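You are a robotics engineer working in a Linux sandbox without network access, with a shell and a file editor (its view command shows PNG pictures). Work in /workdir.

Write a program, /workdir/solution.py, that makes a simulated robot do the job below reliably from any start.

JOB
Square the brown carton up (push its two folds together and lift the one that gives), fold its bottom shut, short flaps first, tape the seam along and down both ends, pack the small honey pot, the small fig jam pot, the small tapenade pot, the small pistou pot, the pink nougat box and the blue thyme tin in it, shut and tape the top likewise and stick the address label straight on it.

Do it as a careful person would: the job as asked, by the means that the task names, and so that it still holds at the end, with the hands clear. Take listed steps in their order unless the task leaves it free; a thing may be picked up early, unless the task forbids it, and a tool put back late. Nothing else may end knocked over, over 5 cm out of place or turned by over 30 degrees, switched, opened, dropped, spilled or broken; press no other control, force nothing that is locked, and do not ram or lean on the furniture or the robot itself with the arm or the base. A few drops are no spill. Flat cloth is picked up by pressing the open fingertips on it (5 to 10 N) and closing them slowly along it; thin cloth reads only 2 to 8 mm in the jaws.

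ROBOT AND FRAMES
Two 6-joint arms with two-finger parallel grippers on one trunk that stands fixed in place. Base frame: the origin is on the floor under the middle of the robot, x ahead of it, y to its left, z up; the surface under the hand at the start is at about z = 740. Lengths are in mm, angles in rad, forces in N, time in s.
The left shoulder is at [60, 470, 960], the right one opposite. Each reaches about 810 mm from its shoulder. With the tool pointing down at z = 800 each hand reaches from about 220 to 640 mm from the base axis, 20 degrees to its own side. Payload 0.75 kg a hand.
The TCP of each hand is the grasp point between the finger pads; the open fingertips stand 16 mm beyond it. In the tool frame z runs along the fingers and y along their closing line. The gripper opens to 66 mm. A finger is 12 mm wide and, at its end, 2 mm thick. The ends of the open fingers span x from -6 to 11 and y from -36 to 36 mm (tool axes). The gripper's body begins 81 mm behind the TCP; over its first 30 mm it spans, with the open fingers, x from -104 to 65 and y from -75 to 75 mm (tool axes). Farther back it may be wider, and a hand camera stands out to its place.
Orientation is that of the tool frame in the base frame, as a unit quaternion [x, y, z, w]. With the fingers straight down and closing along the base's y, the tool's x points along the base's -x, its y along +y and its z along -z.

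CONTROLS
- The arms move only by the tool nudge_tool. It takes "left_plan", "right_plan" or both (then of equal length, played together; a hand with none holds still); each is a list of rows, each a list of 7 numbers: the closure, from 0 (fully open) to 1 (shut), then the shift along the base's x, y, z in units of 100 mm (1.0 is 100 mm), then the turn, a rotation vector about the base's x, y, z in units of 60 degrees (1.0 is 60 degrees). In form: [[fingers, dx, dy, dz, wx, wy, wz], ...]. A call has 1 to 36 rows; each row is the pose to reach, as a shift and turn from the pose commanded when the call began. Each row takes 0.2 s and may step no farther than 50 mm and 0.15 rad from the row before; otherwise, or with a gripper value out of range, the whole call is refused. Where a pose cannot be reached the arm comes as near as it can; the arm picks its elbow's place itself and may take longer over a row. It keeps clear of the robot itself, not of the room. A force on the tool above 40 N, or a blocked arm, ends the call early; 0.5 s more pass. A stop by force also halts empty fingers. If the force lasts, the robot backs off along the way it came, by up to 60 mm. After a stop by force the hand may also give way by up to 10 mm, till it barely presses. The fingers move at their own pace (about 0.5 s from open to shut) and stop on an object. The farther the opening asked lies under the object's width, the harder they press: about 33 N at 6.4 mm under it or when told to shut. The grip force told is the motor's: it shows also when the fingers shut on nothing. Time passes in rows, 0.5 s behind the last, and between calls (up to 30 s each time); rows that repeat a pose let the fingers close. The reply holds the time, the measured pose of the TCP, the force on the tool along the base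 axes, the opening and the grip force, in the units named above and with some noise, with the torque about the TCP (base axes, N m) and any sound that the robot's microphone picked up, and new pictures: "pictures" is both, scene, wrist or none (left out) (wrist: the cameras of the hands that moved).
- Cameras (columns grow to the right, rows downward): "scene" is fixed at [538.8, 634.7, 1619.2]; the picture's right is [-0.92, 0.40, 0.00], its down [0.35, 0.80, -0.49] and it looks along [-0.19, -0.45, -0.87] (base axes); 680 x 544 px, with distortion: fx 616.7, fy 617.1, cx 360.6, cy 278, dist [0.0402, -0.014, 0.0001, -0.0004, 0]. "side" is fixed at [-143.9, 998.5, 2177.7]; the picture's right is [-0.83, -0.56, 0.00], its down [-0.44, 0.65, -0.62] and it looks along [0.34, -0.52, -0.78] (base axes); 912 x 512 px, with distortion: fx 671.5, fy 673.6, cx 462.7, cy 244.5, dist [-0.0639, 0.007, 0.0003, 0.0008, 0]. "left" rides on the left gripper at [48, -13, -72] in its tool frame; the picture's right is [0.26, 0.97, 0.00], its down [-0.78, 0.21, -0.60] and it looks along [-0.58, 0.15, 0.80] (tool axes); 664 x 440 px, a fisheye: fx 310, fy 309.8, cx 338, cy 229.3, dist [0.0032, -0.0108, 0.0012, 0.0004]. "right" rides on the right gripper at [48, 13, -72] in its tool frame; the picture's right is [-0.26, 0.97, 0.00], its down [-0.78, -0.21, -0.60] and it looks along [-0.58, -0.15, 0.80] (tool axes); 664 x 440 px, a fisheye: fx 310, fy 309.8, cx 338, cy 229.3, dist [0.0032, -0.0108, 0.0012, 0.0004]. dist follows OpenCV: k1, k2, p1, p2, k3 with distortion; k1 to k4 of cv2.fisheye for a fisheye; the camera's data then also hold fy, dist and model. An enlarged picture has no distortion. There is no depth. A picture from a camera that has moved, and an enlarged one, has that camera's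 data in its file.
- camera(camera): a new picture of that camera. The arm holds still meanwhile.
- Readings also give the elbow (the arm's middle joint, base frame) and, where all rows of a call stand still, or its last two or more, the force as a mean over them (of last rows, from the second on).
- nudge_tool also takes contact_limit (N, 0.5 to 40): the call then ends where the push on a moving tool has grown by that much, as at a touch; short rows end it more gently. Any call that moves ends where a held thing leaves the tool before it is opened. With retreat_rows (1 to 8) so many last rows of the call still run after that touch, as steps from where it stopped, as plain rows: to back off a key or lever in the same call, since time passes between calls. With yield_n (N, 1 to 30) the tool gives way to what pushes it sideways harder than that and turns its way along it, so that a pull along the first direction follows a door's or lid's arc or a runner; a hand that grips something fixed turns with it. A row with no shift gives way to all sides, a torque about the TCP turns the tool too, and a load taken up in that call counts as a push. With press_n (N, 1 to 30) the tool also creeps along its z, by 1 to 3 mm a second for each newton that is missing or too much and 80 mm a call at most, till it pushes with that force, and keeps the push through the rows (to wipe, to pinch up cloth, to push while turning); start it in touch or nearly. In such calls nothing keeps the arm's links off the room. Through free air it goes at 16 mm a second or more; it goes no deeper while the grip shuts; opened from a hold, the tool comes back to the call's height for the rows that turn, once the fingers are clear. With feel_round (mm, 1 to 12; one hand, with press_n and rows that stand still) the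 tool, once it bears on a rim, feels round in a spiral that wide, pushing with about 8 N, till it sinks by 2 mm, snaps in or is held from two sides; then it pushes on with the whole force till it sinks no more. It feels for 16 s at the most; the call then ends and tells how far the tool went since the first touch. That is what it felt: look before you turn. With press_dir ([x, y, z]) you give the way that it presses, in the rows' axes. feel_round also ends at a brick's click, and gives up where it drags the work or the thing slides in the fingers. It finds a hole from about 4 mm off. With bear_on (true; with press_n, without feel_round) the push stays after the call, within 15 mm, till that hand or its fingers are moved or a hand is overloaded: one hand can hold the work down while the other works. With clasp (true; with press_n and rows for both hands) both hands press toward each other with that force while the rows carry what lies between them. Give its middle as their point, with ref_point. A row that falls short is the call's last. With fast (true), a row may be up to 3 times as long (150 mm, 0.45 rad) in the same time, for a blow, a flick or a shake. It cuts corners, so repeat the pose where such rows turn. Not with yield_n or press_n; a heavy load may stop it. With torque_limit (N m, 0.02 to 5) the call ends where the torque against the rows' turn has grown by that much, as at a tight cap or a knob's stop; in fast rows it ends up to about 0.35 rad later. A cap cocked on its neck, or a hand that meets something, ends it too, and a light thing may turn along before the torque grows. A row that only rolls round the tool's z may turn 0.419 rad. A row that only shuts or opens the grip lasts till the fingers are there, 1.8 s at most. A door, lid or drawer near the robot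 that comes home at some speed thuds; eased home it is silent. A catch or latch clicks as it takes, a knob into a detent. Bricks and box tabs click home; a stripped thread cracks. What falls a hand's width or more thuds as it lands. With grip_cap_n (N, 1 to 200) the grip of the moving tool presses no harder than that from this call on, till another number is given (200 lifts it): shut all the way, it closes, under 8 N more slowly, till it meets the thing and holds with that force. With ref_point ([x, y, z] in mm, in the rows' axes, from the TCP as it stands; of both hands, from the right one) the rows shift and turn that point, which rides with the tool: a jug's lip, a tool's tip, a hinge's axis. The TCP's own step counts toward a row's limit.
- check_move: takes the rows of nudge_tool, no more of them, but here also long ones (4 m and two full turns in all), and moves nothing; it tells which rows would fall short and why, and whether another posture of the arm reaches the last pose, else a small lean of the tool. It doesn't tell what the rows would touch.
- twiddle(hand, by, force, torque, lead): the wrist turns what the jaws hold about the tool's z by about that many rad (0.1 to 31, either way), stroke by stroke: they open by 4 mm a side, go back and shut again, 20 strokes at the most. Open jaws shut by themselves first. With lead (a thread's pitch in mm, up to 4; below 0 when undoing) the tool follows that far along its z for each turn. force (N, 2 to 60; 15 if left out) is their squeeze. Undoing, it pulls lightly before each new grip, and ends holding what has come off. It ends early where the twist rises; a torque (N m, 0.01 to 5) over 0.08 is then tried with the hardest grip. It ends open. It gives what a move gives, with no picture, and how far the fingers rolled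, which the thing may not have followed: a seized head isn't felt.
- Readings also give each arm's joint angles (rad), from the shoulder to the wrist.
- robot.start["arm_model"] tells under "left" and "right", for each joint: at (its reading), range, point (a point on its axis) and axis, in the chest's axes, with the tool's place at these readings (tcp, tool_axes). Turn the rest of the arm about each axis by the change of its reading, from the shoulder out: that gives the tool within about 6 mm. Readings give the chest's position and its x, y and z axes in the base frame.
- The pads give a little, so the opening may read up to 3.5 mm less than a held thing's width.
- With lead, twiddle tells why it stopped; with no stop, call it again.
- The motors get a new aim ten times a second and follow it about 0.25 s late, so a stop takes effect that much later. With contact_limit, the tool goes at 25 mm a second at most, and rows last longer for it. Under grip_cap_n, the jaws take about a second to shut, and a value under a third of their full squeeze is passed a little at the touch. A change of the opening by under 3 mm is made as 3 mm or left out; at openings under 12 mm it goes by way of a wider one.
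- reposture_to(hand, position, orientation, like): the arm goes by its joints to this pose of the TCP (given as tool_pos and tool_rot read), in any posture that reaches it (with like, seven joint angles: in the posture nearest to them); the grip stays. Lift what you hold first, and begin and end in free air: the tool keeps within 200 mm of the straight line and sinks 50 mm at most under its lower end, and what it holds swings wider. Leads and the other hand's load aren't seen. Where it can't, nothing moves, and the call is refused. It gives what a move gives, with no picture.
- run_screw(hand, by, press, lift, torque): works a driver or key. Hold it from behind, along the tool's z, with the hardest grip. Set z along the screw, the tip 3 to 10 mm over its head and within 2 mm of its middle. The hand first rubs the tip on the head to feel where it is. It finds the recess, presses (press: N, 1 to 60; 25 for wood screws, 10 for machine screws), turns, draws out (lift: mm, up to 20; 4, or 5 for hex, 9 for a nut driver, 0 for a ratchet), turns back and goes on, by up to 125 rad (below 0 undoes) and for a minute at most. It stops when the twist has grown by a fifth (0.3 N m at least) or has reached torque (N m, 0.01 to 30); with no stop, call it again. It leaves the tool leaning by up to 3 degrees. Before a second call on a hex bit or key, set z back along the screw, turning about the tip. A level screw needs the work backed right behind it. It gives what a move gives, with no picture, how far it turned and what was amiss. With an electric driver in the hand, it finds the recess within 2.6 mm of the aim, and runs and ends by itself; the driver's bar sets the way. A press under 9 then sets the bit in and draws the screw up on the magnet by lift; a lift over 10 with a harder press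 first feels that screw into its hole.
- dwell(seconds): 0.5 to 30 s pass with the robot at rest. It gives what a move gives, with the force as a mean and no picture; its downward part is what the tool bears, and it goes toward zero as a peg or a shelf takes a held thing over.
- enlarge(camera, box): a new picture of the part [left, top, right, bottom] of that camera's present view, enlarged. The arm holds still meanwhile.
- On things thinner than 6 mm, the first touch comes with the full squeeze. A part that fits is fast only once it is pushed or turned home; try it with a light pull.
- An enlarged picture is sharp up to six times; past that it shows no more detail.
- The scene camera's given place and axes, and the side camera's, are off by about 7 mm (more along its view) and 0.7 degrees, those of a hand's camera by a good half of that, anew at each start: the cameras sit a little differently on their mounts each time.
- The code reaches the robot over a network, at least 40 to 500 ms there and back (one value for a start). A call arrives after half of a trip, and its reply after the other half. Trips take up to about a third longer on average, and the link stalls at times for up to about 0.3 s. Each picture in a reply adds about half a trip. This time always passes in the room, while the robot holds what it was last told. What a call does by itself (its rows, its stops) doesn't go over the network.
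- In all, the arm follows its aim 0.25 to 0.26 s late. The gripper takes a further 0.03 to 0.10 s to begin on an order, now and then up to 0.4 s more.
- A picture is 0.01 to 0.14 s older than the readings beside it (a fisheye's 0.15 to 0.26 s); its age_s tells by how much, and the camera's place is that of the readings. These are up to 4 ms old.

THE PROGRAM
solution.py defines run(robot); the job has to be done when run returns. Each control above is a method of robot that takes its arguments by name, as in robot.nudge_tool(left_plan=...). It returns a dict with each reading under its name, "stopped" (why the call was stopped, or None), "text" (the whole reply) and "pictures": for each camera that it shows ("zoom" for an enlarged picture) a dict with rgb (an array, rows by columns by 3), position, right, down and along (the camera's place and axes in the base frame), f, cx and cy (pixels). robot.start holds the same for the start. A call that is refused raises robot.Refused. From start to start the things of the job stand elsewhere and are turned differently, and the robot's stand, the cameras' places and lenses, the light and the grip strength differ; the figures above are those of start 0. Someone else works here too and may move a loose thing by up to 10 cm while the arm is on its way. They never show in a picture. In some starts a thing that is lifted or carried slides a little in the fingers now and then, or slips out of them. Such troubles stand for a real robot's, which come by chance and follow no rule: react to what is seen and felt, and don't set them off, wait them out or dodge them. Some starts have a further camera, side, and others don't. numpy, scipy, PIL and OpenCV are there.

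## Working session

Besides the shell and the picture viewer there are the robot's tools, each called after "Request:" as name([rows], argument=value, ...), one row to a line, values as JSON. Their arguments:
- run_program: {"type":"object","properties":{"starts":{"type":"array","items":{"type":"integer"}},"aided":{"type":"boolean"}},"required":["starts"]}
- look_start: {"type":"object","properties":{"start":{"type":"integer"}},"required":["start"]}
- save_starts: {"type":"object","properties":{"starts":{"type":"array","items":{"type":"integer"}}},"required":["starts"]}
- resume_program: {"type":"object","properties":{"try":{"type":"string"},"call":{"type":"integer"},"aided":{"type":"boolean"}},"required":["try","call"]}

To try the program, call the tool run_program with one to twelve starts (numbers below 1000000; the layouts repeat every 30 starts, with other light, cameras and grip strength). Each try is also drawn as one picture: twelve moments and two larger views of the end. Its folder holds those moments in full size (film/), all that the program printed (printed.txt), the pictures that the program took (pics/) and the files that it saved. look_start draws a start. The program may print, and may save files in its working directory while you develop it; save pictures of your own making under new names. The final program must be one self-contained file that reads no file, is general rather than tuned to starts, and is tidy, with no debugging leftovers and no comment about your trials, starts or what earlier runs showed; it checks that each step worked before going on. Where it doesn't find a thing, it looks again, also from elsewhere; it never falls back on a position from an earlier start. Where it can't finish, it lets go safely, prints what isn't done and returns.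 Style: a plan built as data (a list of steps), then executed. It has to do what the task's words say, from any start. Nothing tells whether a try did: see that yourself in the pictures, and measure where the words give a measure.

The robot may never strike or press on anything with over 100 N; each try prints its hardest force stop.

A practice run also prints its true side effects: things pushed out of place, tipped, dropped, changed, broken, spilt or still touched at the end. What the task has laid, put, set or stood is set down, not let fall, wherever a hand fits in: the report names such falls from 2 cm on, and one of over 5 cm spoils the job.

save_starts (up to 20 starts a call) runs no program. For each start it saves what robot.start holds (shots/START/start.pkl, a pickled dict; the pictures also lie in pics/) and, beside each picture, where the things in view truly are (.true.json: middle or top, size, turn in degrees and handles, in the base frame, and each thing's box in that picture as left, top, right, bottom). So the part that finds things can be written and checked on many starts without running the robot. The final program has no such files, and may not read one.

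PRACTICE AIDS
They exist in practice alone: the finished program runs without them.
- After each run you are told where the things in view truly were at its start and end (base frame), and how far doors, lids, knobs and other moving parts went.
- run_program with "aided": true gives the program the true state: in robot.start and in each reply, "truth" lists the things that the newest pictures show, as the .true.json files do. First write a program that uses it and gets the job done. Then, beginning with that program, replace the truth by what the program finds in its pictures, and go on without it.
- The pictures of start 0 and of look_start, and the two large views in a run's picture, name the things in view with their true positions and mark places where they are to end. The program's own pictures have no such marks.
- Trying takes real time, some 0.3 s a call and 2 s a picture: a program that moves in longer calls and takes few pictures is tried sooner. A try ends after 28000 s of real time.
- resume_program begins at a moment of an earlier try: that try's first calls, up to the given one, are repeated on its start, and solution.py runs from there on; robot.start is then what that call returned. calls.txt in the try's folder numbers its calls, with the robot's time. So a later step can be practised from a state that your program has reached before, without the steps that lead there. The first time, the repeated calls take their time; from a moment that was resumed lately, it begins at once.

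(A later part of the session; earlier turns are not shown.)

Request:
run_program(starts=[9000,9002,9005,9009,9011,9014,9017,9020,9024,9028])

```text
start 9000: the program ran to its end; ended at 1156 s after 565 calls; force stops 0; side effects: none; picture: runs/116_start9000/film.png
truly, at the start (base frame, mm): brown carton middle [409.0, 116.0, 742.0], turned -98.0 degrees; small honey pot middle [521.0, 449.0, 769.0], turned -68.0 degrees; brown carton inside top [370.0, 122.0, 838.0], turned -98.0 degrees; small fig jam pot middle [554.0, 368.0, 769.0], turned -68.0 degrees; small tapenade pot middle [445.0, 419.0, 769.0], turned -68.0 degrees; small pistou pot middle [477.0, 337.0, 769.0], turned -68.0 degrees; pink nougat box middle [369.0, 389.0, 762.0], turned -68.0 degrees; blue thyme tin middle [401.0, 307.0, 765.0], turned -68.0 degrees; address label middle [486.0, -254.0, 815.0], turned -89.0 degrees; brown carton back wall middle [383.0, -72.0, 752.0], turned to 178.0 degrees (shut 90.0, open 0.0); brown carton back bottom flap middle [290.0, -59.0, 752.0], turned to 0.0 degrees (shut 90.0, open 0.0); brown carton right bottom flap middle [292.0, -69.0, 745.0], turned to -0.0 degrees (shut 90.0, open 0.0); brown carton left wall middle [410.0, 126.0, 749.0], turned to 2.0 degrees (shut 90.0, open 0.0); brown carton left bottom flap middle [321.0, 139.0, 749.0], turned to 0.0 degrees (shut 90.0, open 0.0); brown carton front bottom flap middle [316.0, 129.0, 742.0], turned to 0.0 degrees (shut 90.0, open 0.0); brown carton back top flap middle [476.0, -85.0, 752.0], turned to 0.0 degrees (shut 90.0, open 0.0)
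truly, at the end (base frame, mm): brown carton middle [400.0, 64.0, 787.0], turned 0.0 degrees; small honey pot middle [474.0, -68.0, 768.0], turned -108.0 degrees; small fig jam pot middle [470.0, -1.0, 768.0], turned -67.0 degrees; small tapenade pot middle [409.0, -69.0, 768.0], turned -99.0 degrees; small pistou pot middle [412.0, 3.0, 768.0], turned -68.0 degrees; pink nougat box middle [343.0, -60.0, 761.0], turned -90.0 degrees; blue thyme tin middle [341.0, -5.0, 764.0], turned -91.0 degrees; address label middle [401.0, 5.0, 835.0], turned -90.0 degrees; red tape gun middle [453.0, -397.0, 769.0], turned 0.0 degrees; preserves board middle [461.0, 378.0, 744.0], turned -68.0 degrees; label feeder middle [514.0, -254.0, 777.0], turned -89.0 degrees; brown carton back wall middle [405.0, -129.0, 787.0], turned to 91.7 degrees (shut 90.0, open 0.0); brown carton back top flap middle [405.0, -81.0, 833.0], turned to 90.1 degrees (shut 90.0, open 0.0); brown carton left top flap middle [344.0, -31.0, 829.0], turned to 90.0 degrees (shut 90.0, open 0.0); brown carton front top flap middle [400.0, 16.0, 833.0], turned to 90.2 degrees (shut 90.0, open 0.0); brown carton back bottom flap middle [405.0, -81.0, 742.0], turned to 90.0 degrees (shut 90.0, open 0.0)
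truly, parts that move: brown carton back wall turns from 90 (shut) to 0 (open) degrees: 178 at the start, 45 to 178 on the way, 91.7 at the end; brown carton back bottom flap turns from 90 (shut) to 0 (open) degrees: 0 at the start, -0.1 to 90.3 on the way, 90 at the end; brown carton right bottom flap turns from 90 (shut) to 0 (open) degrees: -0 at the start, -0 to 122.5 on the way, 89.8 at the end; brown carton left wall turns from 90 (shut) to 0 (open) degrees: 2 at the start, 2 to 135 on the way, 88.3 at the end; brown carton left bottom flap turns from 90 (shut) to 0 (open) degrees: 0 at the start, 0 to 123.8 on the way, 89.8 at the end; brown carton front bottom flap turns from 90 (shut) to 0 (open) degrees: 0 at the start, -1.8 to 90.3 on the way, 90 at the end; brown carton back top flap turns from 90 (shut) to 0 (open) degrees: 0 at the start, -0.8 to 90.3 on the way, 90.1 at the end; brown carton right wall turns from 90 (shut) to 0 (open) degrees: 2 at the start, 2 to 90.7 on the way, 88.3 at the end
The carton is packed, taped and labelled.

start 9002: the program ran to its end; ended at 1083 s after 607 calls; force stops 0; side effects: none; picture: runs/116_start9002/film.png
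truly, at the start (base frame, mm): brown carton middle [457.0, 126.0, 742.0], turned -86.0 degrees; small honey pot middle [547.0, 310.0, 769.0], turned 156.0 degrees; brown carton inside top [417.0, 123.0, 838.0], turned -86.0 degrees; small fig jam pot middle [467.0, 345.0, 769.0], turned 156.0 degrees; small tapenade pot middle [580.0, 385.0, 769.0], turned 156.0 degrees; small pistou pot middle [500.0, 420.0, 769.0], turned 156.0 degrees; pink nougat box middle [613.0, 460.0, 762.0], turned 156.0 degrees; blue thyme tin middle [532.0, 495.0, 765.0], turned 156.0 degrees; address label middle [564.0, -255.0, 815.0], turned -95.0 degrees; brown carton back bottom flap middle [376.0, -70.0, 752.0], turned to 0.0 degrees (shut 90.0, open 0.0); brown carton right bottom flap middle [380.0, -80.0, 745.0], turned to -0.0 degrees (shut 90.0, open 0.0); brown carton left bottom flap middle [366.0, 130.0, 749.0], turned to 0.0 degrees (shut 90.0, open 0.0); brown carton front bottom flap middle [363.0, 119.0, 742.0], turned to 0.0 degrees (shut 90.0, open 0.0); brown carton back wall middle [470.0, -64.0, 752.0], turned to 178.0 degrees (shut 90.0, open 0.0); preserves board middle [540.0, 403.0, 744.0], turned 156.0 degrees; brown carton right wall middle [470.0, -74.0, 745.0], turned to 2.0 degrees (shut 90.0, open 0.0)
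truly, at the end (base frame, mm): brown carton middle [396.0, 64.0, 787.0], turned 0.0 degrees; small honey pot middle [471.0, -65.0, 768.0], turned 36.0 degrees; brown carton inside top [396.0, -33.0, 748.0], turned 0.0 degrees; small fig jam pot middle [468.0, 1.0, 768.0], turned 157.0 degrees; small tapenade pot middle [412.0, -76.0, 768.0], turned 9.0 degrees; small pistou pot middle [408.0, 6.0, 768.0], turned 157.0 degrees; pink nougat box middle [340.0, -64.0, 761.0], turned 85.0 degrees; blue thyme tin middle [340.0, -4.0, 764.0], turned 90.0 degrees; address label middle [398.0, 11.0, 835.0], turned -88.0 degrees; red tape gun middle [489.0, -406.0, 769.0], turned 0.0 degrees; brown carton back wall middle [403.0, -129.0, 787.0], turned to 92.0 degrees (shut 90.0, open 0.0); brown carton back top flap middle [403.0, -81.0, 833.0], turned to 90.2 degrees (shut 90.0, open 0.0); preserves board middle [540.0, 403.0, 744.0], turned 156.0 degrees; label feeder middle [592.0, -257.0, 777.0], turned -95.0 degrees; brown carton left top flap middle [341.0, -32.0, 829.0], turned to 90.0 degrees (shut 90.0, open 0.0); brown carton front top flap middle [396.0, 16.0, 833.0], turned to 90.2 degrees (shut 90.0, open 0.0)
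truly, parts that move: brown carton back bottom flap turns from 90 (shut) to 0 (open) degrees: 0 at the start, -0.1 to 90.3 on the way, 90 at the end; brown carton right bottom flap turns from 90 (shut) to 0 (open) degrees: -0 at the start, -0 to 123.3 on the way, 89.8 at the end; brown carton left bottom flap turns from 90 (shut) to 0 (open) degrees: 0 at the start, 0 to 125.4 on the way, 89.8 at the end; brown carton front bottom flap turns from 90 (shut) to 0 (open) degrees: 0 at the start, -2.1 to 90.3 on the way, 90 at the end; brown carton back wall turns from 90 (shut) to 0 (open) degrees: 178 at the start, 45 to 178 on the way, 92 at the end; brown carton right wall turns from 90 (shut) to 0 (open) degrees: 2 at the start, 2 to 135 on the way, 88 at the end; brown carton back top flap turns from 90 (shut) to 0 (open) degrees: 0 at the start, -1 to 90.3 on the way, 90.2 at the end; brown carton left wall turns from 90 (shut) to 0 (open) degrees: 2 at the start, 2 to 135 on the way, 88 at the end
Could not pack the thyme tin: a move was stopped: stopped in row 5 (left hand): the held thing left the tool; the commanded pose is now the measured one.
The carton is packed, taped and labelled.

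start 9005: the program ran to its end; ended at 1086 s after 595 calls; force stops 0; side effects: none; picture: runs/116_start9005/film.png
truly, at the start (base frame, mm): brown carton middle [437.0, 124.0, 742.0], turned -67.0 degrees; small honey pot middle [541.0, 444.0, 769.0], turned -106.0 degrees; brown carton inside top [401.0, 108.0, 838.0], turned -67.0 degrees; small fig jam pot middle [517.0, 359.0, 769.0], turned -106.0 degrees; small tapenade pot middle [462.0, 466.0, 769.0], turned -106.0 degrees; small pistou pot middle [438.0, 381.0, 769.0], turned -106.0 degrees; pink nougat box middle [383.0, 488.0, 762.0], turned -106.0 degrees; blue thyme tin middle [359.0, 404.0, 765.0], turned -106.0 degrees; address label middle [542.0, -265.0, 815.0], turned -90.0 degrees; brown carton left bottom flap middle [351.0, 98.0, 749.0], turned to 0.0 degrees (shut 90.0, open 0.0); brown carton front bottom flap middle [351.0, 87.0, 742.0], turned to 0.0 degrees (shut 90.0, open 0.0); brown carton back bottom flap middle [426.0, -88.0, 752.0], turned to 0.0 degrees (shut 90.0, open 0.0); brown carton left wall middle [433.0, 133.0, 749.0], turned to 2.0 degrees (shut 90.0, open 0.0); brown carton right bottom flap middle [433.0, -95.0, 745.0], turned to -0.0 degrees (shut 90.0, open 0.0); brown carton back wall middle [512.0, -51.0, 752.0], turned to 178.0 degrees (shut 90.0, open 0.0); brown carton right wall middle [516.0, -60.0, 745.0], turned to 2.0 degrees (shut 90.0, open 0.0)
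truly, at the end (base frame, mm): brown carton middle [398.0, 64.0, 787.0], turned 1.0 degrees; small honey pot middle [469.0, -68.0, 768.0], turned 74.0 degrees; brown carton inside top [399.0, -33.0, 748.0], turned 1.0 degrees; small fig jam pot middle [468.0, -2.0, 768.0], turned -166.0 degrees; small tapenade pot middle [414.0, -72.0, 768.0], turned -111.0 degrees; small pistou pot middle [413.0, 1.0, 768.0], turned -84.0 degrees; pink nougat box middle [342.0, -63.0, 761.0], turned -90.0 degrees; blue thyme tin middle [341.0, -9.0, 764.0], turned -90.0 degrees; address label middle [402.0, 3.0, 835.0], turned -90.0 degrees; preserves board middle [450.0, 424.0, 744.0], turned -106.0 degrees; red tape gun middle [498.0, -408.0, 769.0], turned 2.0 degrees; brown carton back wall middle [406.0, -129.0, 787.0], turned to 91.9 degrees (shut 90.0, open 0.0); brown carton back top flap middle [405.0, -81.0, 833.0], turned to 90.1 degrees (shut 90.0, open 0.0); label feeder middle [570.0, -265.0, 777.0], turned -90.0 degrees; brown carton left top flap middle [343.0, -32.0, 829.0], turned to 90.0 degrees (shut 90.0, open 0.0); brown carton front top flap middle [398.0, 16.0, 833.0], turned to 90.2 degrees (shut 90.0, open 0.0)
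truly, parts that move: brown carton left bottom flap turns from 90 (shut) to 0 (open) degrees: 0 at the start, 0 to 124.7 on the way, 89.8 at the end; brown carton front bottom flap turns from 90 (shut) to 0 (open) degrees: 0 at the start, -2.1 to 90.3 on the way, 90 at the end; brown carton back bottom flap turns from 90 (shut) to 0 (open) degrees: 0 at the start, -0.1 to 90.3 on the way, 90 at the end; brown carton left wall turns from 90 (shut) to 0 (open) degrees: 2 at the start, 2 to 135 on the way, 88.1 at the end; brown carton right bottom flap turns from 90 (shut) to 0 (open) degrees: -0 at the start, -0 to 123.2 on the way, 89.8 at the end; brown carton back wall turns from 90 (shut) to 0 (open) degrees: 178 at the start, 45 to 178 on the way, 91.9 at the end; brown carton right wall turns from 90 (shut) to 0 (open) degrees: 2 at the start, 2 to 135 on the way, 88.1 at the end; brown carton left top flap turns from 90 (shut) to 0 (open) degrees: 0 at the start, 0 to 106.4 on the way, 90 at the end
Could not pack the honey pot: the honey pot is not where it was.
Could not pack the fig jam pot: the fig jam pot is not where it was.
The carton is packed, taped and labelled.

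start 9009: the program ran to its end; ended at 1109 s after 593 calls; force stops 0; side effects: none; picture: runs/116_start9009/film.png
truly, at the start (base frame, mm): brown carton middle [367.0, 104.0, 742.0], turned -80.0 degrees; small honey pot middle [414.0, 413.0, 769.0], turned -78.0 degrees; brown carton inside top [328.0, 97.0, 838.0], turned -80.0 degrees; small fig jam pot middle [431.0, 326.0, 769.0], turned -78.0 degrees; small tapenade pot middle [333.0, 396.0, 769.0], turned -78.0 degrees; small pistou pot middle [351.0, 310.0, 769.0], turned -78.0 degrees; pink nougat box middle [253.0, 379.0, 762.0], turned -78.0 degrees; blue thyme tin middle [271.0, 293.0, 765.0], turned -78.0 degrees; address label middle [470.0, -263.0, 815.0], turned -91.0 degrees; brown carton left bottom flap middle [277.0, 98.0, 749.0], turned to 0.0 degrees (shut 90.0, open 0.0); brown carton front bottom flap middle [275.0, 88.0, 742.0], turned to 0.0 degrees (shut 90.0, open 0.0); brown carton back bottom flap middle [308.0, -99.0, 752.0], turned to 0.0 degrees (shut 90.0, open 0.0); brown carton left wall middle [365.0, 114.0, 749.0], turned to 2.0 degrees (shut 90.0, open 0.0); brown carton right bottom flap middle [313.0, -109.0, 745.0], turned to -0.0 degrees (shut 90.0, open 0.0); brown carton back wall middle [400.0, -83.0, 752.0], turned to 178.0 degrees (shut 90.0, open 0.0); brown carton right wall middle [402.0, -93.0, 745.0], turned to 2.0 degrees (shut 90.0, open 0.0)
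truly, at the end (base frame, mm): brown carton middle [404.0, 67.0, 787.0], turned 1.0 degrees; small honey pot middle [479.0, -69.0, 768.0], turned 145.0 degrees; small fig jam pot middle [479.0, 7.0, 768.0], turned -55.0 degrees; small tapenade pot middle [423.0, -73.0, 768.0], turned -4.0 degrees; small pistou pot middle [417.0, 7.0, 768.0], turned -77.0 degrees; pink nougat box middle [353.0, -61.0, 761.0], turned -89.0 degrees; blue thyme tin middle [349.0, -4.0, 764.0], turned -88.0 degrees; address label middle [407.0, 7.0, 835.0], turned -89.0 degrees; red tape gun middle [390.0, -404.0, 769.0], turned -2.0 degrees; preserves board middle [342.0, 353.0, 744.0], turned -78.0 degrees; label feeder middle [498.0, -264.0, 777.0], turned -91.0 degrees; brown carton back wall middle [415.0, -127.0, 787.0], turned to 92.0 degrees (shut 90.0, open 0.0); brown carton back top flap middle [414.0, -79.0, 833.0], turned to 90.2 degrees (shut 90.0, open 0.0); brown carton left top flap middle [351.0, -30.0, 829.0], turned to 90.0 degrees (shut 90.0, open 0.0); brown carton front top flap middle [405.0, 18.0, 833.0], turned to 90.2 degrees (shut 90.0, open 0.0); brown carton back bottom flap middle [414.0, -79.0, 742.0], turned to 90.0 degrees (shut 90.0, open 0.0)
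truly, parts that move: brown carton left bottom flap turns from 90 (shut) to 0 (open) degrees: 0 at the start, 0 to 124.5 on the way, 89.8 at the end; brown carton front bottom flap turns from 90 (shut) to 0 (open) degrees: 0 at the start, -1.4 to 90.4 on the way, 90 at the end; brown carton back bottom flap turns from 90 (shut) to 0 (open) degrees: 0 at the start, 0 to 90.3 on the way, 90 at the end; brown carton left wall turns from 90 (shut) to 0 (open) degrees: 2 at the start, 2 to 135 on the way, 88 at the end; brown carton right bottom flap turns from 90 (shut) to 0 (open) degrees: -0 at the start, -0 to 123.3 on the way, 89.8 at the end; brown carton back wall turns from 90 (shut) to 0 (open) degrees: 178 at the start, 45 to 178 on the way, 92 at the end; brown carton right wall turns from 90 (shut) to 0 (open) degrees: 2 at the start, 2 to 135 on the way, 88 at the end; brown carton left top flap turns from 90 (shut) to 0 (open) degrees: 0 at the start, 0 to 107.4 on the way, 90 at the end
Could not pack the thyme tin: a move was stopped: stopped in row 6 (left hand): the held thing left the tool; the commanded pose is now the measured one.
The carton is packed, taped and labelled.

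start 9011: the program ran to its end; ended at 1100 s after 585 calls; force stops 0; side effects: none; picture: runs/116_start9011/film.png
truly, at the start (base frame, mm): brown carton middle [445.0, 128.0, 742.0], turned -85.0 degrees; small honey pot middle [465.0, 363.0, 769.0], turned 133.0 degrees; brown carton inside top [406.0, 124.0, 838.0], turned -85.0 degrees; small fig jam pot middle [405.0, 427.0, 769.0], turned 133.0 degrees; small tapenade pot middle [525.0, 418.0, 769.0], turned 133.0 degrees; small pistou pot middle [465.0, 483.0, 769.0], turned 133.0 degrees; pink nougat box middle [585.0, 474.0, 762.0], turned 133.0 degrees; blue thyme tin middle [526.0, 539.0, 765.0], turned 133.0 degrees; address label middle [552.0, -251.0, 815.0], turned -88.0 degrees; brown carton left bottom flap middle [355.0, 130.0, 749.0], turned to 0.0 degrees (shut 90.0, open 0.0); brown carton front bottom flap middle [352.0, 120.0, 742.0], turned to 0.0 degrees (shut 90.0, open 0.0); brown carton back bottom flap middle [368.0, -69.0, 752.0], turned to 0.0 degrees (shut 90.0, open 0.0); brown carton right bottom flap middle [372.0, -79.0, 745.0], turned to -0.0 degrees (shut 90.0, open 0.0); brown carton left wall middle [445.0, 138.0, 749.0], turned to 2.0 degrees (shut 90.0, open 0.0); brown carton back wall middle [461.0, -62.0, 752.0], turned to 178.0 degrees (shut 90.0, open 0.0); brown carton right wall middle [462.0, -72.0, 745.0], turned to 2.0 degrees (shut 90.0, open 0.0)
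truly, at the end (base frame, mm): brown carton middle [398.0, 69.0, 787.0], turned 1.0 degrees; small honey pot middle [469.0, -64.0, 768.0], turned 35.0 degrees; brown carton inside top [399.0, -28.0, 748.0], turned 1.0 degrees; small fig jam pot middle [471.0, 10.0, 768.0], turned 135.0 degrees; small tapenade pot middle [408.0, -63.0, 768.0], turned 2.0 degrees; small pistou pot middle [412.0, 10.0, 768.0], turned 134.0 degrees; pink nougat box middle [336.0, -61.0, 761.0], turned -96.0 degrees; blue thyme tin middle [341.0, 0.0, 764.0], turned 90.0 degrees; address label middle [402.0, 11.0, 835.0], turned -88.0 degrees; red tape gun middle [464.0, -393.0, 769.0], turned 1.0 degrees; brown carton back wall middle [406.0, -124.0, 787.0], turned to 91.6 degrees (shut 90.0, open 0.0); brown carton back top flap middle [405.0, -76.0, 833.0], turned to 90.2 degrees (shut 90.0, open 0.0); preserves board middle [495.0, 451.0, 744.0], turned 133.0 degrees; label feeder middle [580.0, -250.0, 777.0], turned -88.0 degrees; brown carton left top flap middle [343.0, -27.0, 829.0], turned to 90.0 degrees (shut 90.0, open 0.0); brown carton front top flap middle [398.0, 21.0, 833.0], turned to 90.2 degrees (shut 90.0, open 0.0)
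truly, parts that move: brown carton left bottom flap turns from 90 (shut) to 0 (open) degrees: 0 at the start, 0 to 123.6 on the way, 89.8 at the end; brown carton front bottom flap turns from 90 (shut) to 0 (open) degrees: 0 at the start, -1.7 to 90.4 on the way, 90 at the end; brown carton back bottom flap turns from 90 (shut) to 0 (open) degrees: 0 at the start, -0.2 to 90.3 on the way, 90 at the end; brown carton right bottom flap turns from 90 (shut) to 0 (open) degrees: -0 at the start, -0 to 124.5 on the way, 89.8 at the end; brown carton left wall turns from 90 (shut) to 0 (open) degrees: 2 at the start, 2 to 135 on the way, 88.4 at the end; brown carton back wall turns from 90 (shut) to 0 (open) degrees: 178 at the start, 45 to 178 on the way, 91.6 at the end; brown carton right wall turns from 90 (shut) to 0 (open) degrees: 2 at the start, 2 to 135 on the way, 88.4 at the end; brown carton right top flap turns from 90 (shut) to 0 (open) degrees: -0 at the start, -0 to 108.7 on the way, 90 at the end
Could not pack the honey pot: the honey pot is not where it was.
The carton is packed, taped and labelled.

start 9014: the program ran to its end; ended at 1058 s after 566 calls; force stops 0; side effects: none; picture: runs/116_start9014/film.png
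truly, at the start (base frame, mm): brown carton middle [440.0, 125.0, 742.0], turned -90.0 degrees; small honey pot middle [390.0, 308.0, 769.0], turned 91.0 degrees; brown carton inside top [400.0, 125.0, 838.0], turned -90.0 degrees; small fig jam pot middle [389.0, 396.0, 769.0], turned 91.0 degrees; small tapenade pot middle [472.0, 309.0, 769.0], turned 91.0 degrees; small pistou pot middle [471.0, 397.0, 769.0], turned 91.0 degrees; pink nougat box middle [554.0, 310.0, 762.0], turned 91.0 degrees; blue thyme tin middle [553.0, 398.0, 765.0], turned 91.0 degrees; address label middle [492.0, -265.0, 815.0], turned -90.0 degrees; brown carton back bottom flap middle [346.0, -65.0, 752.0], turned to 0.0 degrees (shut 90.0, open 0.0); brown carton right bottom flap middle [350.0, -75.0, 745.0], turned to -0.0 degrees (shut 90.0, open 0.0); brown carton back wall middle [440.0, -65.0, 752.0], turned to 178.0 degrees (shut 90.0, open 0.0); brown carton front bottom flap middle [346.0, 125.0, 742.0], turned to 0.0 degrees (shut 90.0, open 0.0); brown carton left bottom flap middle [350.0, 135.0, 749.0], turned to 0.0 degrees (shut 90.0, open 0.0); brown carton right wall middle [440.0, -75.0, 745.0], turned to 2.0 degrees (shut 90.0, open 0.0); preserves board middle [471.0, 353.0, 744.0], turned 91.0 degrees
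truly, at the end (base frame, mm): brown carton middle [398.0, 60.0, 787.0], turned 0.0 degrees; brown carton inside top [398.0, -37.0, 748.0], turned 0.0 degrees; small fig jam pot middle [471.0, -5.0, 768.0], turned 91.0 degrees; small tapenade pot middle [411.0, -82.0, 768.0], turned 5.0 degrees; small pistou pot middle [413.0, -3.0, 768.0], turned 92.0 degrees; pink nougat box middle [340.0, -69.0, 761.0], turned -90.0 degrees; blue thyme tin middle [344.0, -11.0, 764.0], turned 90.0 degrees; address label middle [398.0, 1.0, 835.0], turned -90.0 degrees; red tape gun middle [441.0, -398.0, 769.0], turned 0.0 degrees; preserves board middle [471.0, 353.0, 744.0], turned 91.0 degrees; label feeder middle [520.0, -265.0, 777.0], turned -90.0 degrees; brown carton back wall middle [405.0, -133.0, 787.0], turned to 91.8 degrees (shut 90.0, open 0.0); brown carton back top flap middle [404.0, -85.0, 833.0], turned to 90.1 degrees (shut 90.0, open 0.0); brown carton left top flap middle [342.0, -36.0, 829.0], turned to 90.0 degrees (shut 90.0, open 0.0); brown carton front top flap middle [398.0, 12.0, 833.0], turned to 90.2 degrees (shut 90.0, open 0.0); brown carton back bottom flap middle [404.0, -85.0, 742.0], turned to 90.0 degrees (shut 90.0, open 0.0)
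truly, parts that move: brown carton back bottom flap turns from 90 (shut) to 0 (open) degrees: 0 at the start, 0 to 90.3 on the way, 90 at the end; brown carton right bottom flap turns from 90 (shut) to 0 (open) degrees: -0 at the start, -0 to 123.6 on the way, 89.8 at the end; brown carton back wall turns from 90 (shut) to 0 (open) degrees: 178 at the start, 45 to 178 on the way, 91.8 at the end; brown carton front bottom flap turns from 90 (shut) to 0 (open) degrees: 0 at the start, -1.1 to 90.4 on the way, 90 at the end; brown carton left bottom flap turns from 90 (shut) to 0 (open) degrees: 0 at the start, 0 to 125.5 on the way, 89.8 at the end; brown carton right wall turns from 90 (shut) to 0 (open) degrees: 2 at the start, 2 to 135 on the way, 88.2 at the end; brown carton back top flap turns from 90 (shut) to 0 (open) degrees: 0 at the start, -0.4 to 90.3 on the way, 90.1 at the end; brown carton right top flap turns from 90 (shut) to 0 (open) degrees: -0 at the start, -0 to 110.7 on the way, 90 at the end
The carton is packed, taped and labelled.

start 9017: the program ran to its end; ended at 1303 s after 667 calls; force stops 0; side effects: none; picture: runs/116_start9017/film.png
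truly, at the start (base frame, mm): brown carton middle [451.0, 89.0, 742.0], turned -99.0 degrees; small honey pot middle [516.0, 375.0, 769.0], turned -93.0 degrees; brown carton inside top [412.0, 95.0, 838.0], turned -99.0 degrees; small fig jam pot middle [512.0, 287.0, 769.0], turned -93.0 degrees; small tapenade pot middle [434.0, 379.0, 769.0], turned -93.0 degrees; small pistou pot middle [430.0, 291.0, 769.0], turned -93.0 degrees; pink nougat box middle [352.0, 383.0, 762.0], turned -93.0 degrees; blue thyme tin middle [348.0, 295.0, 765.0], turned -93.0 degrees; address label middle [573.0, -302.0, 815.0], turned -86.0 degrees; brown carton back bottom flap middle [329.0, -84.0, 752.0], turned to 0.0 degrees (shut 90.0, open 0.0); brown carton back wall middle [421.0, -99.0, 752.0], turned to 178.0 degrees (shut 90.0, open 0.0); brown carton left bottom flap middle [364.0, 113.0, 749.0], turned to 0.0 degrees (shut 90.0, open 0.0); brown carton front bottom flap middle [358.0, 103.0, 742.0], turned to 0.0 degrees (shut 90.0, open 0.0); brown carton left wall middle [453.0, 99.0, 749.0], turned to 2.0 degrees (shut 90.0, open 0.0); brown carton back top flap middle [514.0, -114.0, 752.0], turned to 0.0 degrees (shut 90.0, open 0.0); brown carton left top flap middle [541.0, 84.0, 749.0], turned to 0.0 degrees (shut 90.0, open 0.0)
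truly, at the end (base frame, mm): brown carton middle [403.0, 65.0, 787.0], turned 1.0 degrees; small honey pot middle [482.0, -66.0, 768.0], turned -132.0 degrees; brown carton inside top [404.0, -32.0, 748.0], turned 1.0 degrees; small fig jam pot middle [476.0, 1.0, 768.0], turned -71.0 degrees; small tapenade pot middle [420.0, -72.0, 768.0], turned -96.0 degrees; small pistou pot middle [417.0, 3.0, 768.0], turned -52.0 degrees; pink nougat box middle [349.0, -63.0, 761.0], turned -89.0 degrees; blue thyme tin middle [345.0, -8.0, 764.0], turned -88.0 degrees; address label middle [405.0, 6.0, 835.0], turned -89.0 degrees; preserves board middle [432.0, 335.0, 744.0], turned -93.0 degrees; brown carton back wall middle [412.0, -129.0, 787.0], turned to 91.8 degrees (shut 90.0, open 0.0); brown carton back top flap middle [411.0, -80.0, 833.0], turned to 90.1 degrees (shut 90.0, open 0.0); red tape gun middle [522.0, -453.0, 769.0], turned -2.0 degrees; label feeder middle [600.0, -300.0, 777.0], turned -86.0 degrees; brown carton left top flap middle [349.0, -32.0, 829.0], turned to 90.0 degrees (shut 90.0, open 0.0); brown carton front top flap middle [404.0, 17.0, 833.0], turned to 90.2 degrees (shut 90.0, open 0.0)
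truly, parts that move: brown carton back bottom flap turns from 90 (shut) to 0 (open) degrees: 0 at the start, 0 to 90.3 on the way, 90 at the end; brown carton back wall turns from 90 (shut) to 0 (open) degrees: 178 at the start, 45 to 178 on the way, 91.8 at the end; brown carton left bottom flap turns from 90 (shut) to 0 (open) degrees: 0 at the start, 0 to 124.1 on the way, 89.8 at the end; brown carton front bottom flap turns from 90 (shut) to 0 (open) degrees: 0 at the start, -2 to 90.3 on the way, 90 at the end; brown carton left wall turns from 90 (shut) to 0 (open) degrees: 2 at the start, 2 to 135 on the way, 88.2 at the end; brown carton back top flap turns from 90 (shut) to 0 (open) degrees: 0 at the start, -0.8 to 90.3 on the way, 90.1 at the end; brown carton left top flap turns from 90 (shut) to 0 (open) degrees: 0 at the start, 0 to 107.3 on the way, 90 at the end; brown carton front top flap turns from 90 (shut) to 0 (open) degrees: 0 at the start, -13.8 to 90.3 on the way, 90.2 at the end
Could not pack the thyme tin: a move was stopped: stopped in row 5 (left hand): the held thing left the tool; the commanded pose is now the measured one.
Could not tape the top: the tape (far) is not to be seen.
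The carton is packed, taped and labelled.

start 9020: the program ran to its end; ended at 1148 s after 564 calls; force stops 0; side effects: none; picture: runs/116_start9020/film.png
truly, at the start (base frame, mm): brown carton middle [397.0, 91.0, 742.0], turned -82.0 degrees; small honey pot middle [548.0, 367.0, 769.0], turned -95.0 degrees; brown carton inside top [358.0, 86.0, 838.0], turned -82.0 degrees; small fig jam pot middle [541.0, 279.0, 769.0], turned -95.0 degrees; small tapenade pot middle [467.0, 374.0, 769.0], turned -95.0 degrees; small pistou pot middle [460.0, 286.0, 769.0], turned -95.0 degrees; pink nougat box middle [385.0, 380.0, 762.0], turned -95.0 degrees; blue thyme tin middle [378.0, 293.0, 765.0], turned -95.0 degrees; address label middle [519.0, -304.0, 815.0], turned -85.0 degrees; brown carton back bottom flap middle [329.0, -109.0, 752.0], turned to 0.0 degrees (shut 90.0, open 0.0); brown carton left bottom flap middle [307.0, 89.0, 749.0], turned to 0.0 degrees (shut 90.0, open 0.0); brown carton front bottom flap middle [304.0, 79.0, 742.0], turned to 0.0 degrees (shut 90.0, open 0.0); brown carton back wall middle [422.0, -97.0, 752.0], turned to 178.0 degrees (shut 90.0, open 0.0); preserves board middle [463.0, 330.0, 744.0], turned -95.0 degrees; brown carton left wall middle [396.0, 101.0, 749.0], turned to 2.0 degrees (shut 90.0, open 0.0); brown carton back top flap middle [515.0, -85.0, 752.0], turned to 0.0 degrees (shut 90.0, open 0.0)
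truly, at the end (base frame, mm): brown carton middle [407.0, 71.0, 787.0], turned 1.0 degrees; small honey pot middle [485.0, -57.0, 768.0], turned -136.0 degrees; brown carton inside top [408.0, -25.0, 748.0], turned 1.0 degrees; small fig jam pot middle [481.0, 7.0, 768.0], turned -55.0 degrees; small tapenade pot middle [420.0, -66.0, 768.0], turned -112.0 degrees; small pistou pot middle [420.0, 13.0, 768.0], turned -33.0 degrees; pink nougat box middle [349.0, -55.0, 761.0], turned -88.0 degrees; blue thyme tin middle [352.0, 0.0, 764.0], turned -89.0 degrees; address label middle [414.0, 10.0, 835.0], turned -89.0 degrees; preserves board middle [463.0, 330.0, 744.0], turned -95.0 degrees; red tape gun middle [445.0, -452.0, 769.0], turned 1.0 degrees; label feeder middle [547.0, -301.0, 777.0], turned -85.0 degrees; brown carton back wall middle [415.0, -122.0, 787.0], turned to 91.9 degrees (shut 90.0, open 0.0); brown carton back top flap middle [414.0, -74.0, 833.0], turned to 90.1 degrees (shut 90.0, open 0.0); brown carton left top flap middle [352.0, -25.0, 829.0], turned to 90.0 degrees (shut 90.0, open 0.0); brown carton front top flap middle [407.0, 23.0, 833.0], turned to 90.2 degrees (shut 90.0, open 0.0)
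truly, parts that move: brown carton back bottom flap turns from 90 (shut) to 0 (open) degrees: 0 at the start, 0 to 90.3 on the way, 90 at the end; brown carton left bottom flap turns from 90 (shut) to 0 (open) degrees: 0 at the start, 0 to 124.8 on the way, 89.8 at the end; brown carton front bottom flap turns from 90 (shut) to 0 (open) degrees: 0 at the start, -1.8 to 90.3 on the way, 90 at the end; brown carton back wall turns from 90 (shut) to 0 (open) degrees: 178 at the start, 45 to 178 on the way, 91.9 at the end; brown carton left wall turns from 90 (shut) to 0 (open) degrees: 2 at the start, 2 to 135 on the way, 88.1 at the end; brown carton back top flap turns from 90 (shut) to 0 (open) degrees: 0 at the start, -0.5 to 90.3 on the way, 90.1 at the end; brown carton left top flap turns from 90 (shut) to 0 (open) degrees: 0 at the start, -0.1 to 105.9 on the way, 90 at the end; brown carton right bottom flap turns from 90 (shut) to 0 (open) degrees: -0 at the start, -0 to 122.5 on the way, 89.8 at the end
The carton is packed, taped and labelled.

start 9024: the program ran to its end; ended at 1083 s after 565 calls; force stops 0; side effects: none; picture: runs/116_start9024/film.png
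truly, at the start (base frame, mm): brown carton middle [403.0, 68.0, 742.0], turned -86.0 degrees; small honey pot middle [315.0, 296.0, 769.0], turned 104.0 degrees; brown carton inside top [364.0, 65.0, 838.0], turned -86.0 degrees; small fig jam pot middle [294.0, 381.0, 769.0], turned 104.0 degrees; small tapenade pot middle [395.0, 315.0, 769.0], turned 104.0 degrees; small pistou pot middle [374.0, 401.0, 769.0], turned 104.0 degrees; pink nougat box middle [475.0, 335.0, 762.0], turned 104.0 degrees; blue thyme tin middle [454.0, 420.0, 765.0], turned 104.0 degrees; address label middle [450.0, -292.0, 815.0], turned -103.0 degrees; brown carton left bottom flap middle [313.0, 72.0, 749.0], turned to 0.0 degrees (shut 90.0, open 0.0); brown carton front bottom flap middle [309.0, 61.0, 742.0], turned to 0.0 degrees (shut 90.0, open 0.0); brown carton left wall middle [402.0, 78.0, 749.0], turned to 2.0 degrees (shut 90.0, open 0.0); brown carton back bottom flap middle [323.0, -128.0, 752.0], turned to 0.0 degrees (shut 90.0, open 0.0); brown carton back wall middle [417.0, -121.0, 752.0], turned to 178.0 degrees (shut 90.0, open 0.0); brown carton right bottom flap middle [328.0, -138.0, 745.0], turned to -0.0 degrees (shut 90.0, open 0.0); brown carton right wall middle [418.0, -131.0, 745.0], turned to 2.0 degrees (shut 90.0, open 0.0)
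truly, at the end (base frame, mm): brown carton middle [402.0, 61.0, 787.0], turned 0.0 degrees; small honey pot middle [473.0, -72.0, 768.0], turned 23.0 degrees; brown carton inside top [401.0, -36.0, 748.0], turned 0.0 degrees; small fig jam pot middle [472.0, -4.0, 768.0], turned 64.0 degrees; small tapenade pot middle [416.0, -81.0, 768.0], turned -7.0 degrees; small pistou pot middle [417.0, 0.0, 768.0], turned 105.0 degrees; pink nougat box middle [341.0, -65.0, 761.0], turned -92.0 degrees; blue thyme tin middle [345.0, -8.0, 764.0], turned 89.0 degrees; address label middle [406.0, 3.0, 835.0], turned -90.0 degrees; preserves board middle [385.0, 358.0, 744.0], turned 104.0 degrees; label feeder middle [478.0, -299.0, 777.0], turned -103.0 degrees; red tape gun middle [425.0, -448.0, 769.0], turned 0.0 degrees; brown carton back wall middle [407.0, -132.0, 787.0], turned to 92.0 degrees (shut 90.0, open 0.0); brown carton back top flap middle [407.0, -84.0, 833.0], turned to 90.2 degrees (shut 90.0, open 0.0); brown carton left top flap middle [346.0, -34.0, 829.0], turned to 90.0 degrees (shut 90.0, open 0.0); brown carton front top flap middle [402.0, 13.0, 833.0], turned to 90.2 degrees (shut 90.0, open 0.0)
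truly, parts that move: brown carton left bottom flap turns from 90 (shut) to 0 (open) degrees: 0 at the start, 0 to 123.6 on the way, 89.8 at the end; brown carton front bottom flap turns from 90 (shut) to 0 (open) degrees: 0 at the start, -2 to 90.3 on the way, 90 at the end; brown carton left wall turns from 90 (shut) to 0 (open) degrees: 2 at the start, 2 to 135 on the way, 88 at the end; brown carton back bottom flap turns from 90 (shut) to 0 (open) degrees: 0 at the start, -0.8 to 90.3 on the way, 90 at the end; brown carton back wall turns from 90 (shut) to 0 (open) degrees: 178 at the start, 45 to 178 on the way, 92 at the end; brown carton right bottom flap turns from 90 (shut) to 0 (open) degrees: -0 at the start, -0 to 124.5 on the way, 89.8 at the end; brown carton right wall turns from 90 (shut) to 0 (open) degrees: 2 at the start, 2 to 135 on the way, 88 at the end; brown carton back top flap turns from 90 (shut) to 0 (open) degrees: 0 at the start, -0.7 to 90.3 on the way, 90.2 at the end
The carton is packed, taped and labelled.

start 9028: the program ran to its end; ended at 1154 s after 563 calls; force stops 0; side effects: none; picture: runs/116_start9028/film.png
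truly, at the start (base frame, mm): brown carton middle [350.0, 33.0, 742.0], turned -63.0 degrees; small honey pot middle [415.0, 289.0, 769.0], turned 150.0 degrees; brown carton inside top [314.0, 16.0, 838.0], turned -63.0 degrees; small fig jam pot middle [339.0, 333.0, 769.0], turned 150.0 degrees; small tapenade pot middle [456.0, 360.0, 769.0], turned 150.0 degrees; small pistou pot middle [380.0, 404.0, 769.0], turned 150.0 degrees; pink nougat box middle [497.0, 431.0, 762.0], turned 150.0 degrees; blue thyme tin middle [421.0, 475.0, 765.0], turned 150.0 degrees; address label middle [467.0, -308.0, 815.0], turned -83.0 degrees; brown carton left wall middle [345.0, 42.0, 749.0], turned to 2.0 degrees (shut 90.0, open 0.0); brown carton left bottom flap middle [265.0, 2.0, 749.0], turned to 0.0 degrees (shut 90.0, open 0.0); brown carton front bottom flap middle [266.0, -9.0, 742.0], turned to 0.0 degrees (shut 90.0, open 0.0); brown carton left top flap middle [426.0, 83.0, 749.0], turned to 0.0 degrees (shut 90.0, open 0.0); brown carton front top flap middle [434.0, 75.0, 742.0], turned to 0.0 degrees (shut 90.0, open 0.0); brown carton back wall middle [435.0, -137.0, 752.0], turned to 178.0 degrees (shut 90.0, open 0.0); brown carton back bottom flap middle [351.0, -179.0, 752.0], turned to 0.0 degrees (shut 90.0, open 0.0)
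truly, at the end (base frame, mm): brown carton middle [395.0, 65.0, 787.0], turned 1.0 degrees; small honey pot middle [474.0, -68.0, 768.0], turned 130.0 degrees; brown carton inside top [397.0, -32.0, 748.0], turned 1.0 degrees; small fig jam pot middle [471.0, -1.0, 768.0], turned 151.0 degrees; small tapenade pot middle [413.0, -74.0, 768.0], turned -144.0 degrees; small pistou pot middle [410.0, 3.0, 768.0], turned 153.0 degrees; pink nougat box middle [340.0, -61.0, 761.0], turned -90.0 degrees; blue thyme tin middle [338.0, -6.0, 764.0], turned 90.0 degrees; address label middle [397.0, 7.0, 835.0], turned -89.0 degrees; red tape gun middle [365.0, -453.0, 769.0], turned -1.0 degrees; preserves board middle [418.0, 382.0, 744.0], turned 150.0 degrees; label feeder middle [495.0, -304.0, 777.0], turned -83.0 degrees; brown carton back wall middle [404.0, -128.0, 787.0], turned to 92.0 degrees (shut 90.0, open 0.0); brown carton back top flap middle [404.0, -80.0, 833.0], turned to 90.1 degrees (shut 90.0, open 0.0); brown carton left top flap middle [341.0, -31.0, 829.0], turned to 90.0 degrees (shut 90.0, open 0.0); brown carton front top flap middle [396.0, 17.0, 833.0], turned to 90.2 degrees (shut 90.0, open 0.0)
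truly, parts that move: brown carton left wall turns from 90 (shut) to 0 (open) degrees: 2 at the start, 2 to 135 on the way, 88 at the end; brown carton left bottom flap turns from 90 (shut) to 0 (open) degrees: 0 at the start, 0 to 124.2 on the way, 89.8 at the end; brown carton front bottom flap turns from 90 (shut) to 0 (open) degrees: 0 at the start, -1.5 to 90.3 on the way, 90 at the end; brown carton left top flap turns from 90 (shut) to 0 (open) degrees: 0 at the start, 0 to 109.3 on the way, 90 at the end; brown carton front top flap turns from 90 (shut) to 0 (open) degrees: 0 at the start, -14.5 to 90.3 on the way, 90.2 at the end; brown carton back wall turns from 90 (shut) to 0 (open) degrees: 178 at the start, 45 to 178 on the way, 92 at the end; brown carton back bottom flap turns from 90 (shut) to 0 (open) degrees: 0 at the start, -0.2 to 90.3 on the way, 90 at the end; brown carton right bottom flap turns from 90 (shut) to 0 (open) degrees: -0 at the start, -0 to 123.2 on the way, 89.8 at the end
The carton is packed, taped and labelled.
```

```bash
cd /workdir; export OMP_NUM_THREADS=1; grep -h "left the tool" runs/{086,087,095,101,116}_*/printed.txt | cut -c1-80 | sort | uniq -c; grep -l "left the tool" runs/{086,087,095,101,116}_*/printed.txt | tr '\n' ' '; cat t81.py; python3 t81.py 116 9000 9002 9005 9009 9011
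```

```text
      1 Could not pack the fig jam pot: a move was stopped: stopped in row 13 (left hand
      2 Could not pack the fig jam pot: a move was stopped: stopped in row 5 (left hand)
      1 Could not pack the honey pot: a move was stopped: stopped in row 7 (left hand): 
      1 Could not pack the nougat box: a move was stopped: stopped in row 5 (left hand):
      1 Could not pack the pistou pot: a move was stopped: stopped in row 14 (left hand)
      3 Could not pack the pistou pot: a move was stopped: stopped in row 6 (left hand):
      1 Could not pack the pistou pot: a move was stopped: stopped in row 9 (left hand):
      2 Could not pack the thyme tin: a move was stopped: stopped in row 5 (left hand): 
      1 Could not pack the thyme tin: a move was stopped: stopped in row 6 (left hand): 
      1 Could not tape the bottom: a move was stopped: stopped in row 6 (right hand): th
runs/086_start3001/printed.txt runs/086_start3008/printed.txt runs/086_start3010/printed.txt runs/087_start4029/printed.txt runs/095_start6002/printed.txt runs/095_start6013/printed.txt runs/101_start8019/printed.txt runs/101_start8034/printed.txt runs/116_start9002/printed.txt runs/116_start9009/printed.txt runs/116_start9017/printed.txt # t81.py RUN starts : close-ups of an unaided run
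import sys,glob,json,os,re,cv2,numpy as np
run=int(sys.argv[1]); rows=[]
def load(f):
    c=json.load(open(f[:-4]+'.json')); c['f_']=f; c['h']=f.split('_')[-1][0]; return c
def crop(c,target,half):
    im=cv2.imread(c['f_']); p=np.array(c['position']); A=np.array([c[k] for k in('right','down','along')]); z=target-p; d=np.linalg.norm(z); z/=d
    up=np.array([1.,0,0]) if z[2]<-.8 else np.array([0,0,1.]); x=np.cross(z,up); x/=np.linalg.norm(x); y=np.cross(z,x)
    u,v=np.meshgrid(np.linspace(-1,1,200)*half/d,np.linspace(-.85,.85,170)*half/d); r=(z+u[...,None]*x+v[...,None]*y)@A.T
    n=np.hypot(r[...,0],r[...,1])+1e-9; a=np.arctan2(n,r[...,2])
    return cv2.remap(im,np.float32(c['cx']+c['f']*r[...,0]*a/n),np.float32(c['cy']+c['f']*r[...,1]*a/n),cv2.INTER_CUBIC)
for s in sys.argv[2:]:
    C=[load(f) for f in sorted(glob.glob('runs/%03d_start%s/pics/*.png'%(run,s))) if not os.path.basename(f).startswith('000')]
    seq=''.join(c['h'] for c in C); M=[m for m in re.finditer('rr+(l{6,})',seq) if m.start()>15]; row=[]
    def pick(cs,target,near):
        def off(c):
            d=target-np.array(c['position']); n=np.linalg.norm(d); return abs(n-near)/40+abs(np.degrees(np.arccos(d@c['along']/n))-18)/8
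        return min(cs,key=off)
    first=[m for m in M if len(m.group(1))>=6][0]; last=M[-1]
    for m,mid in((first,np.array([397,-42,928.])),(last,np.array([404,-30,833.]))):
        cs=[c for c in C[m.start(1)+3:m.start(1)+10] if c['h']=='l']
        near=[c for c in cs if c['position'][0]<mid[0]-150 and c['position'][2]<mid[2]+140]; far=[c for c in cs if c['position'][0]>mid[0]+125]
        row+=[crop(cs[0],mid,135),crop(near[0] if near else cs[1],mid+[-108,0,-30],80),crop(far[-1] if far else cs[2],mid+[108,0,-30],80)]
        if m is first:
            t=np.array([400,75,780.]); top=[c for c in C[m.end(1):last.start()]+C[m.start(1):m.end(1)] if c['h']=='l' and np.hypot(*(np.array(c['position'])-t)[:2])<115 and c['position'][2]<1130]
            row.append(crop(max(top,key=lambda c:c['f_']),t,135))
    row.append(crop(C[-1],mid,135)); r=np.hstack(row); cv2.putText(r,s,(2,14),0,.5,(0,0,255),2); rows.append(r)
cv2.imwrite('v/a.png',np.vstack(rows))
```

View /workdir/v/a.png

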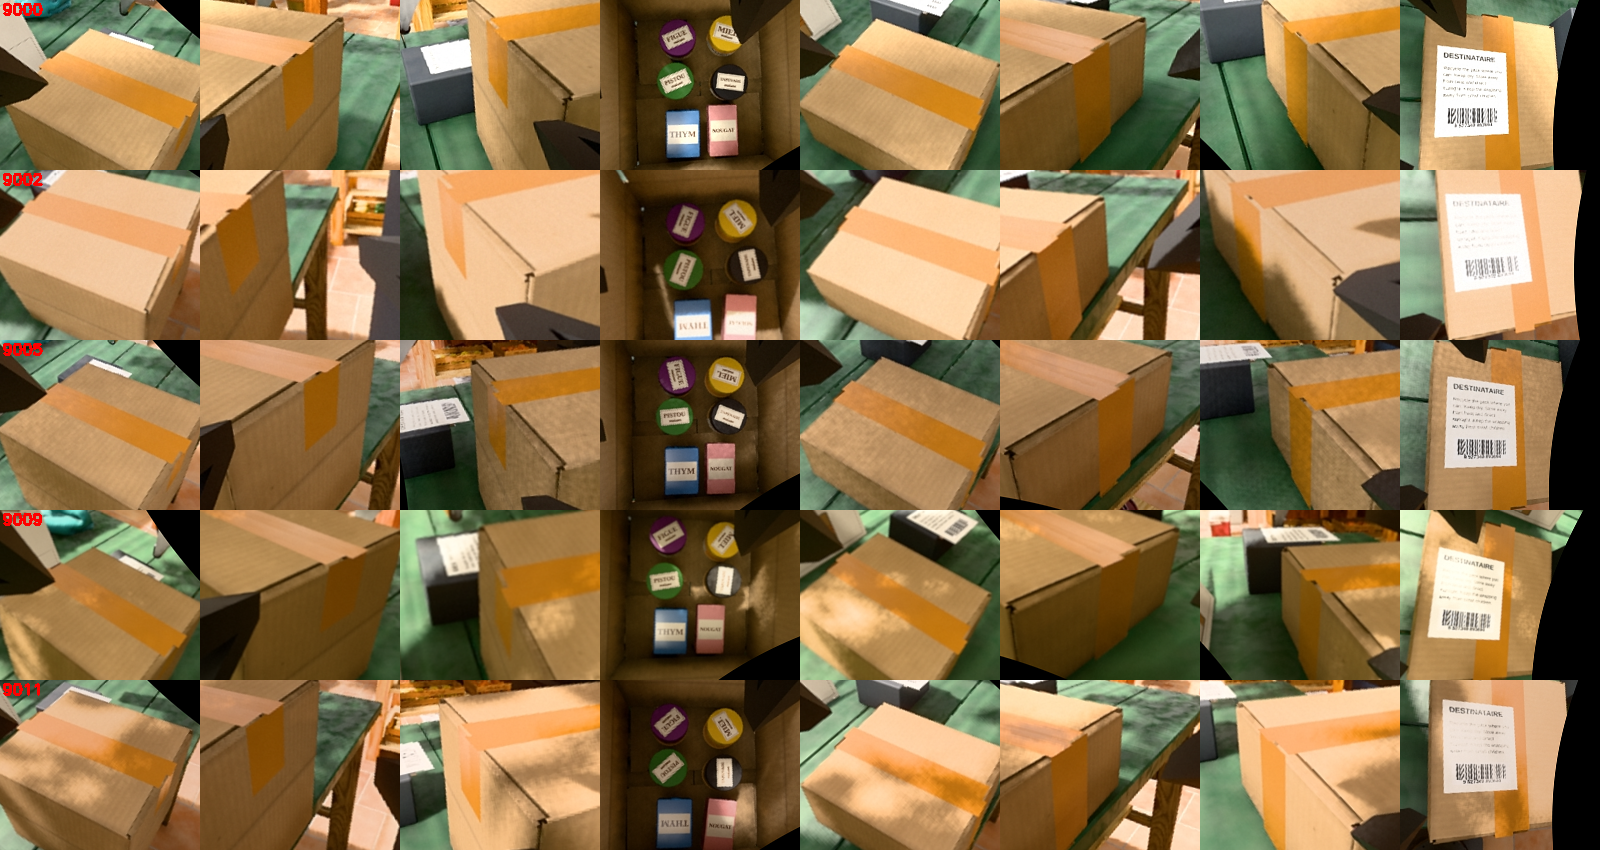

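```bash
cd /workdir; export OMP_NUM_THREADS=1; python3 t81.py 116 9014 9017 9020 9024 9028
```

```text
(no output)
```

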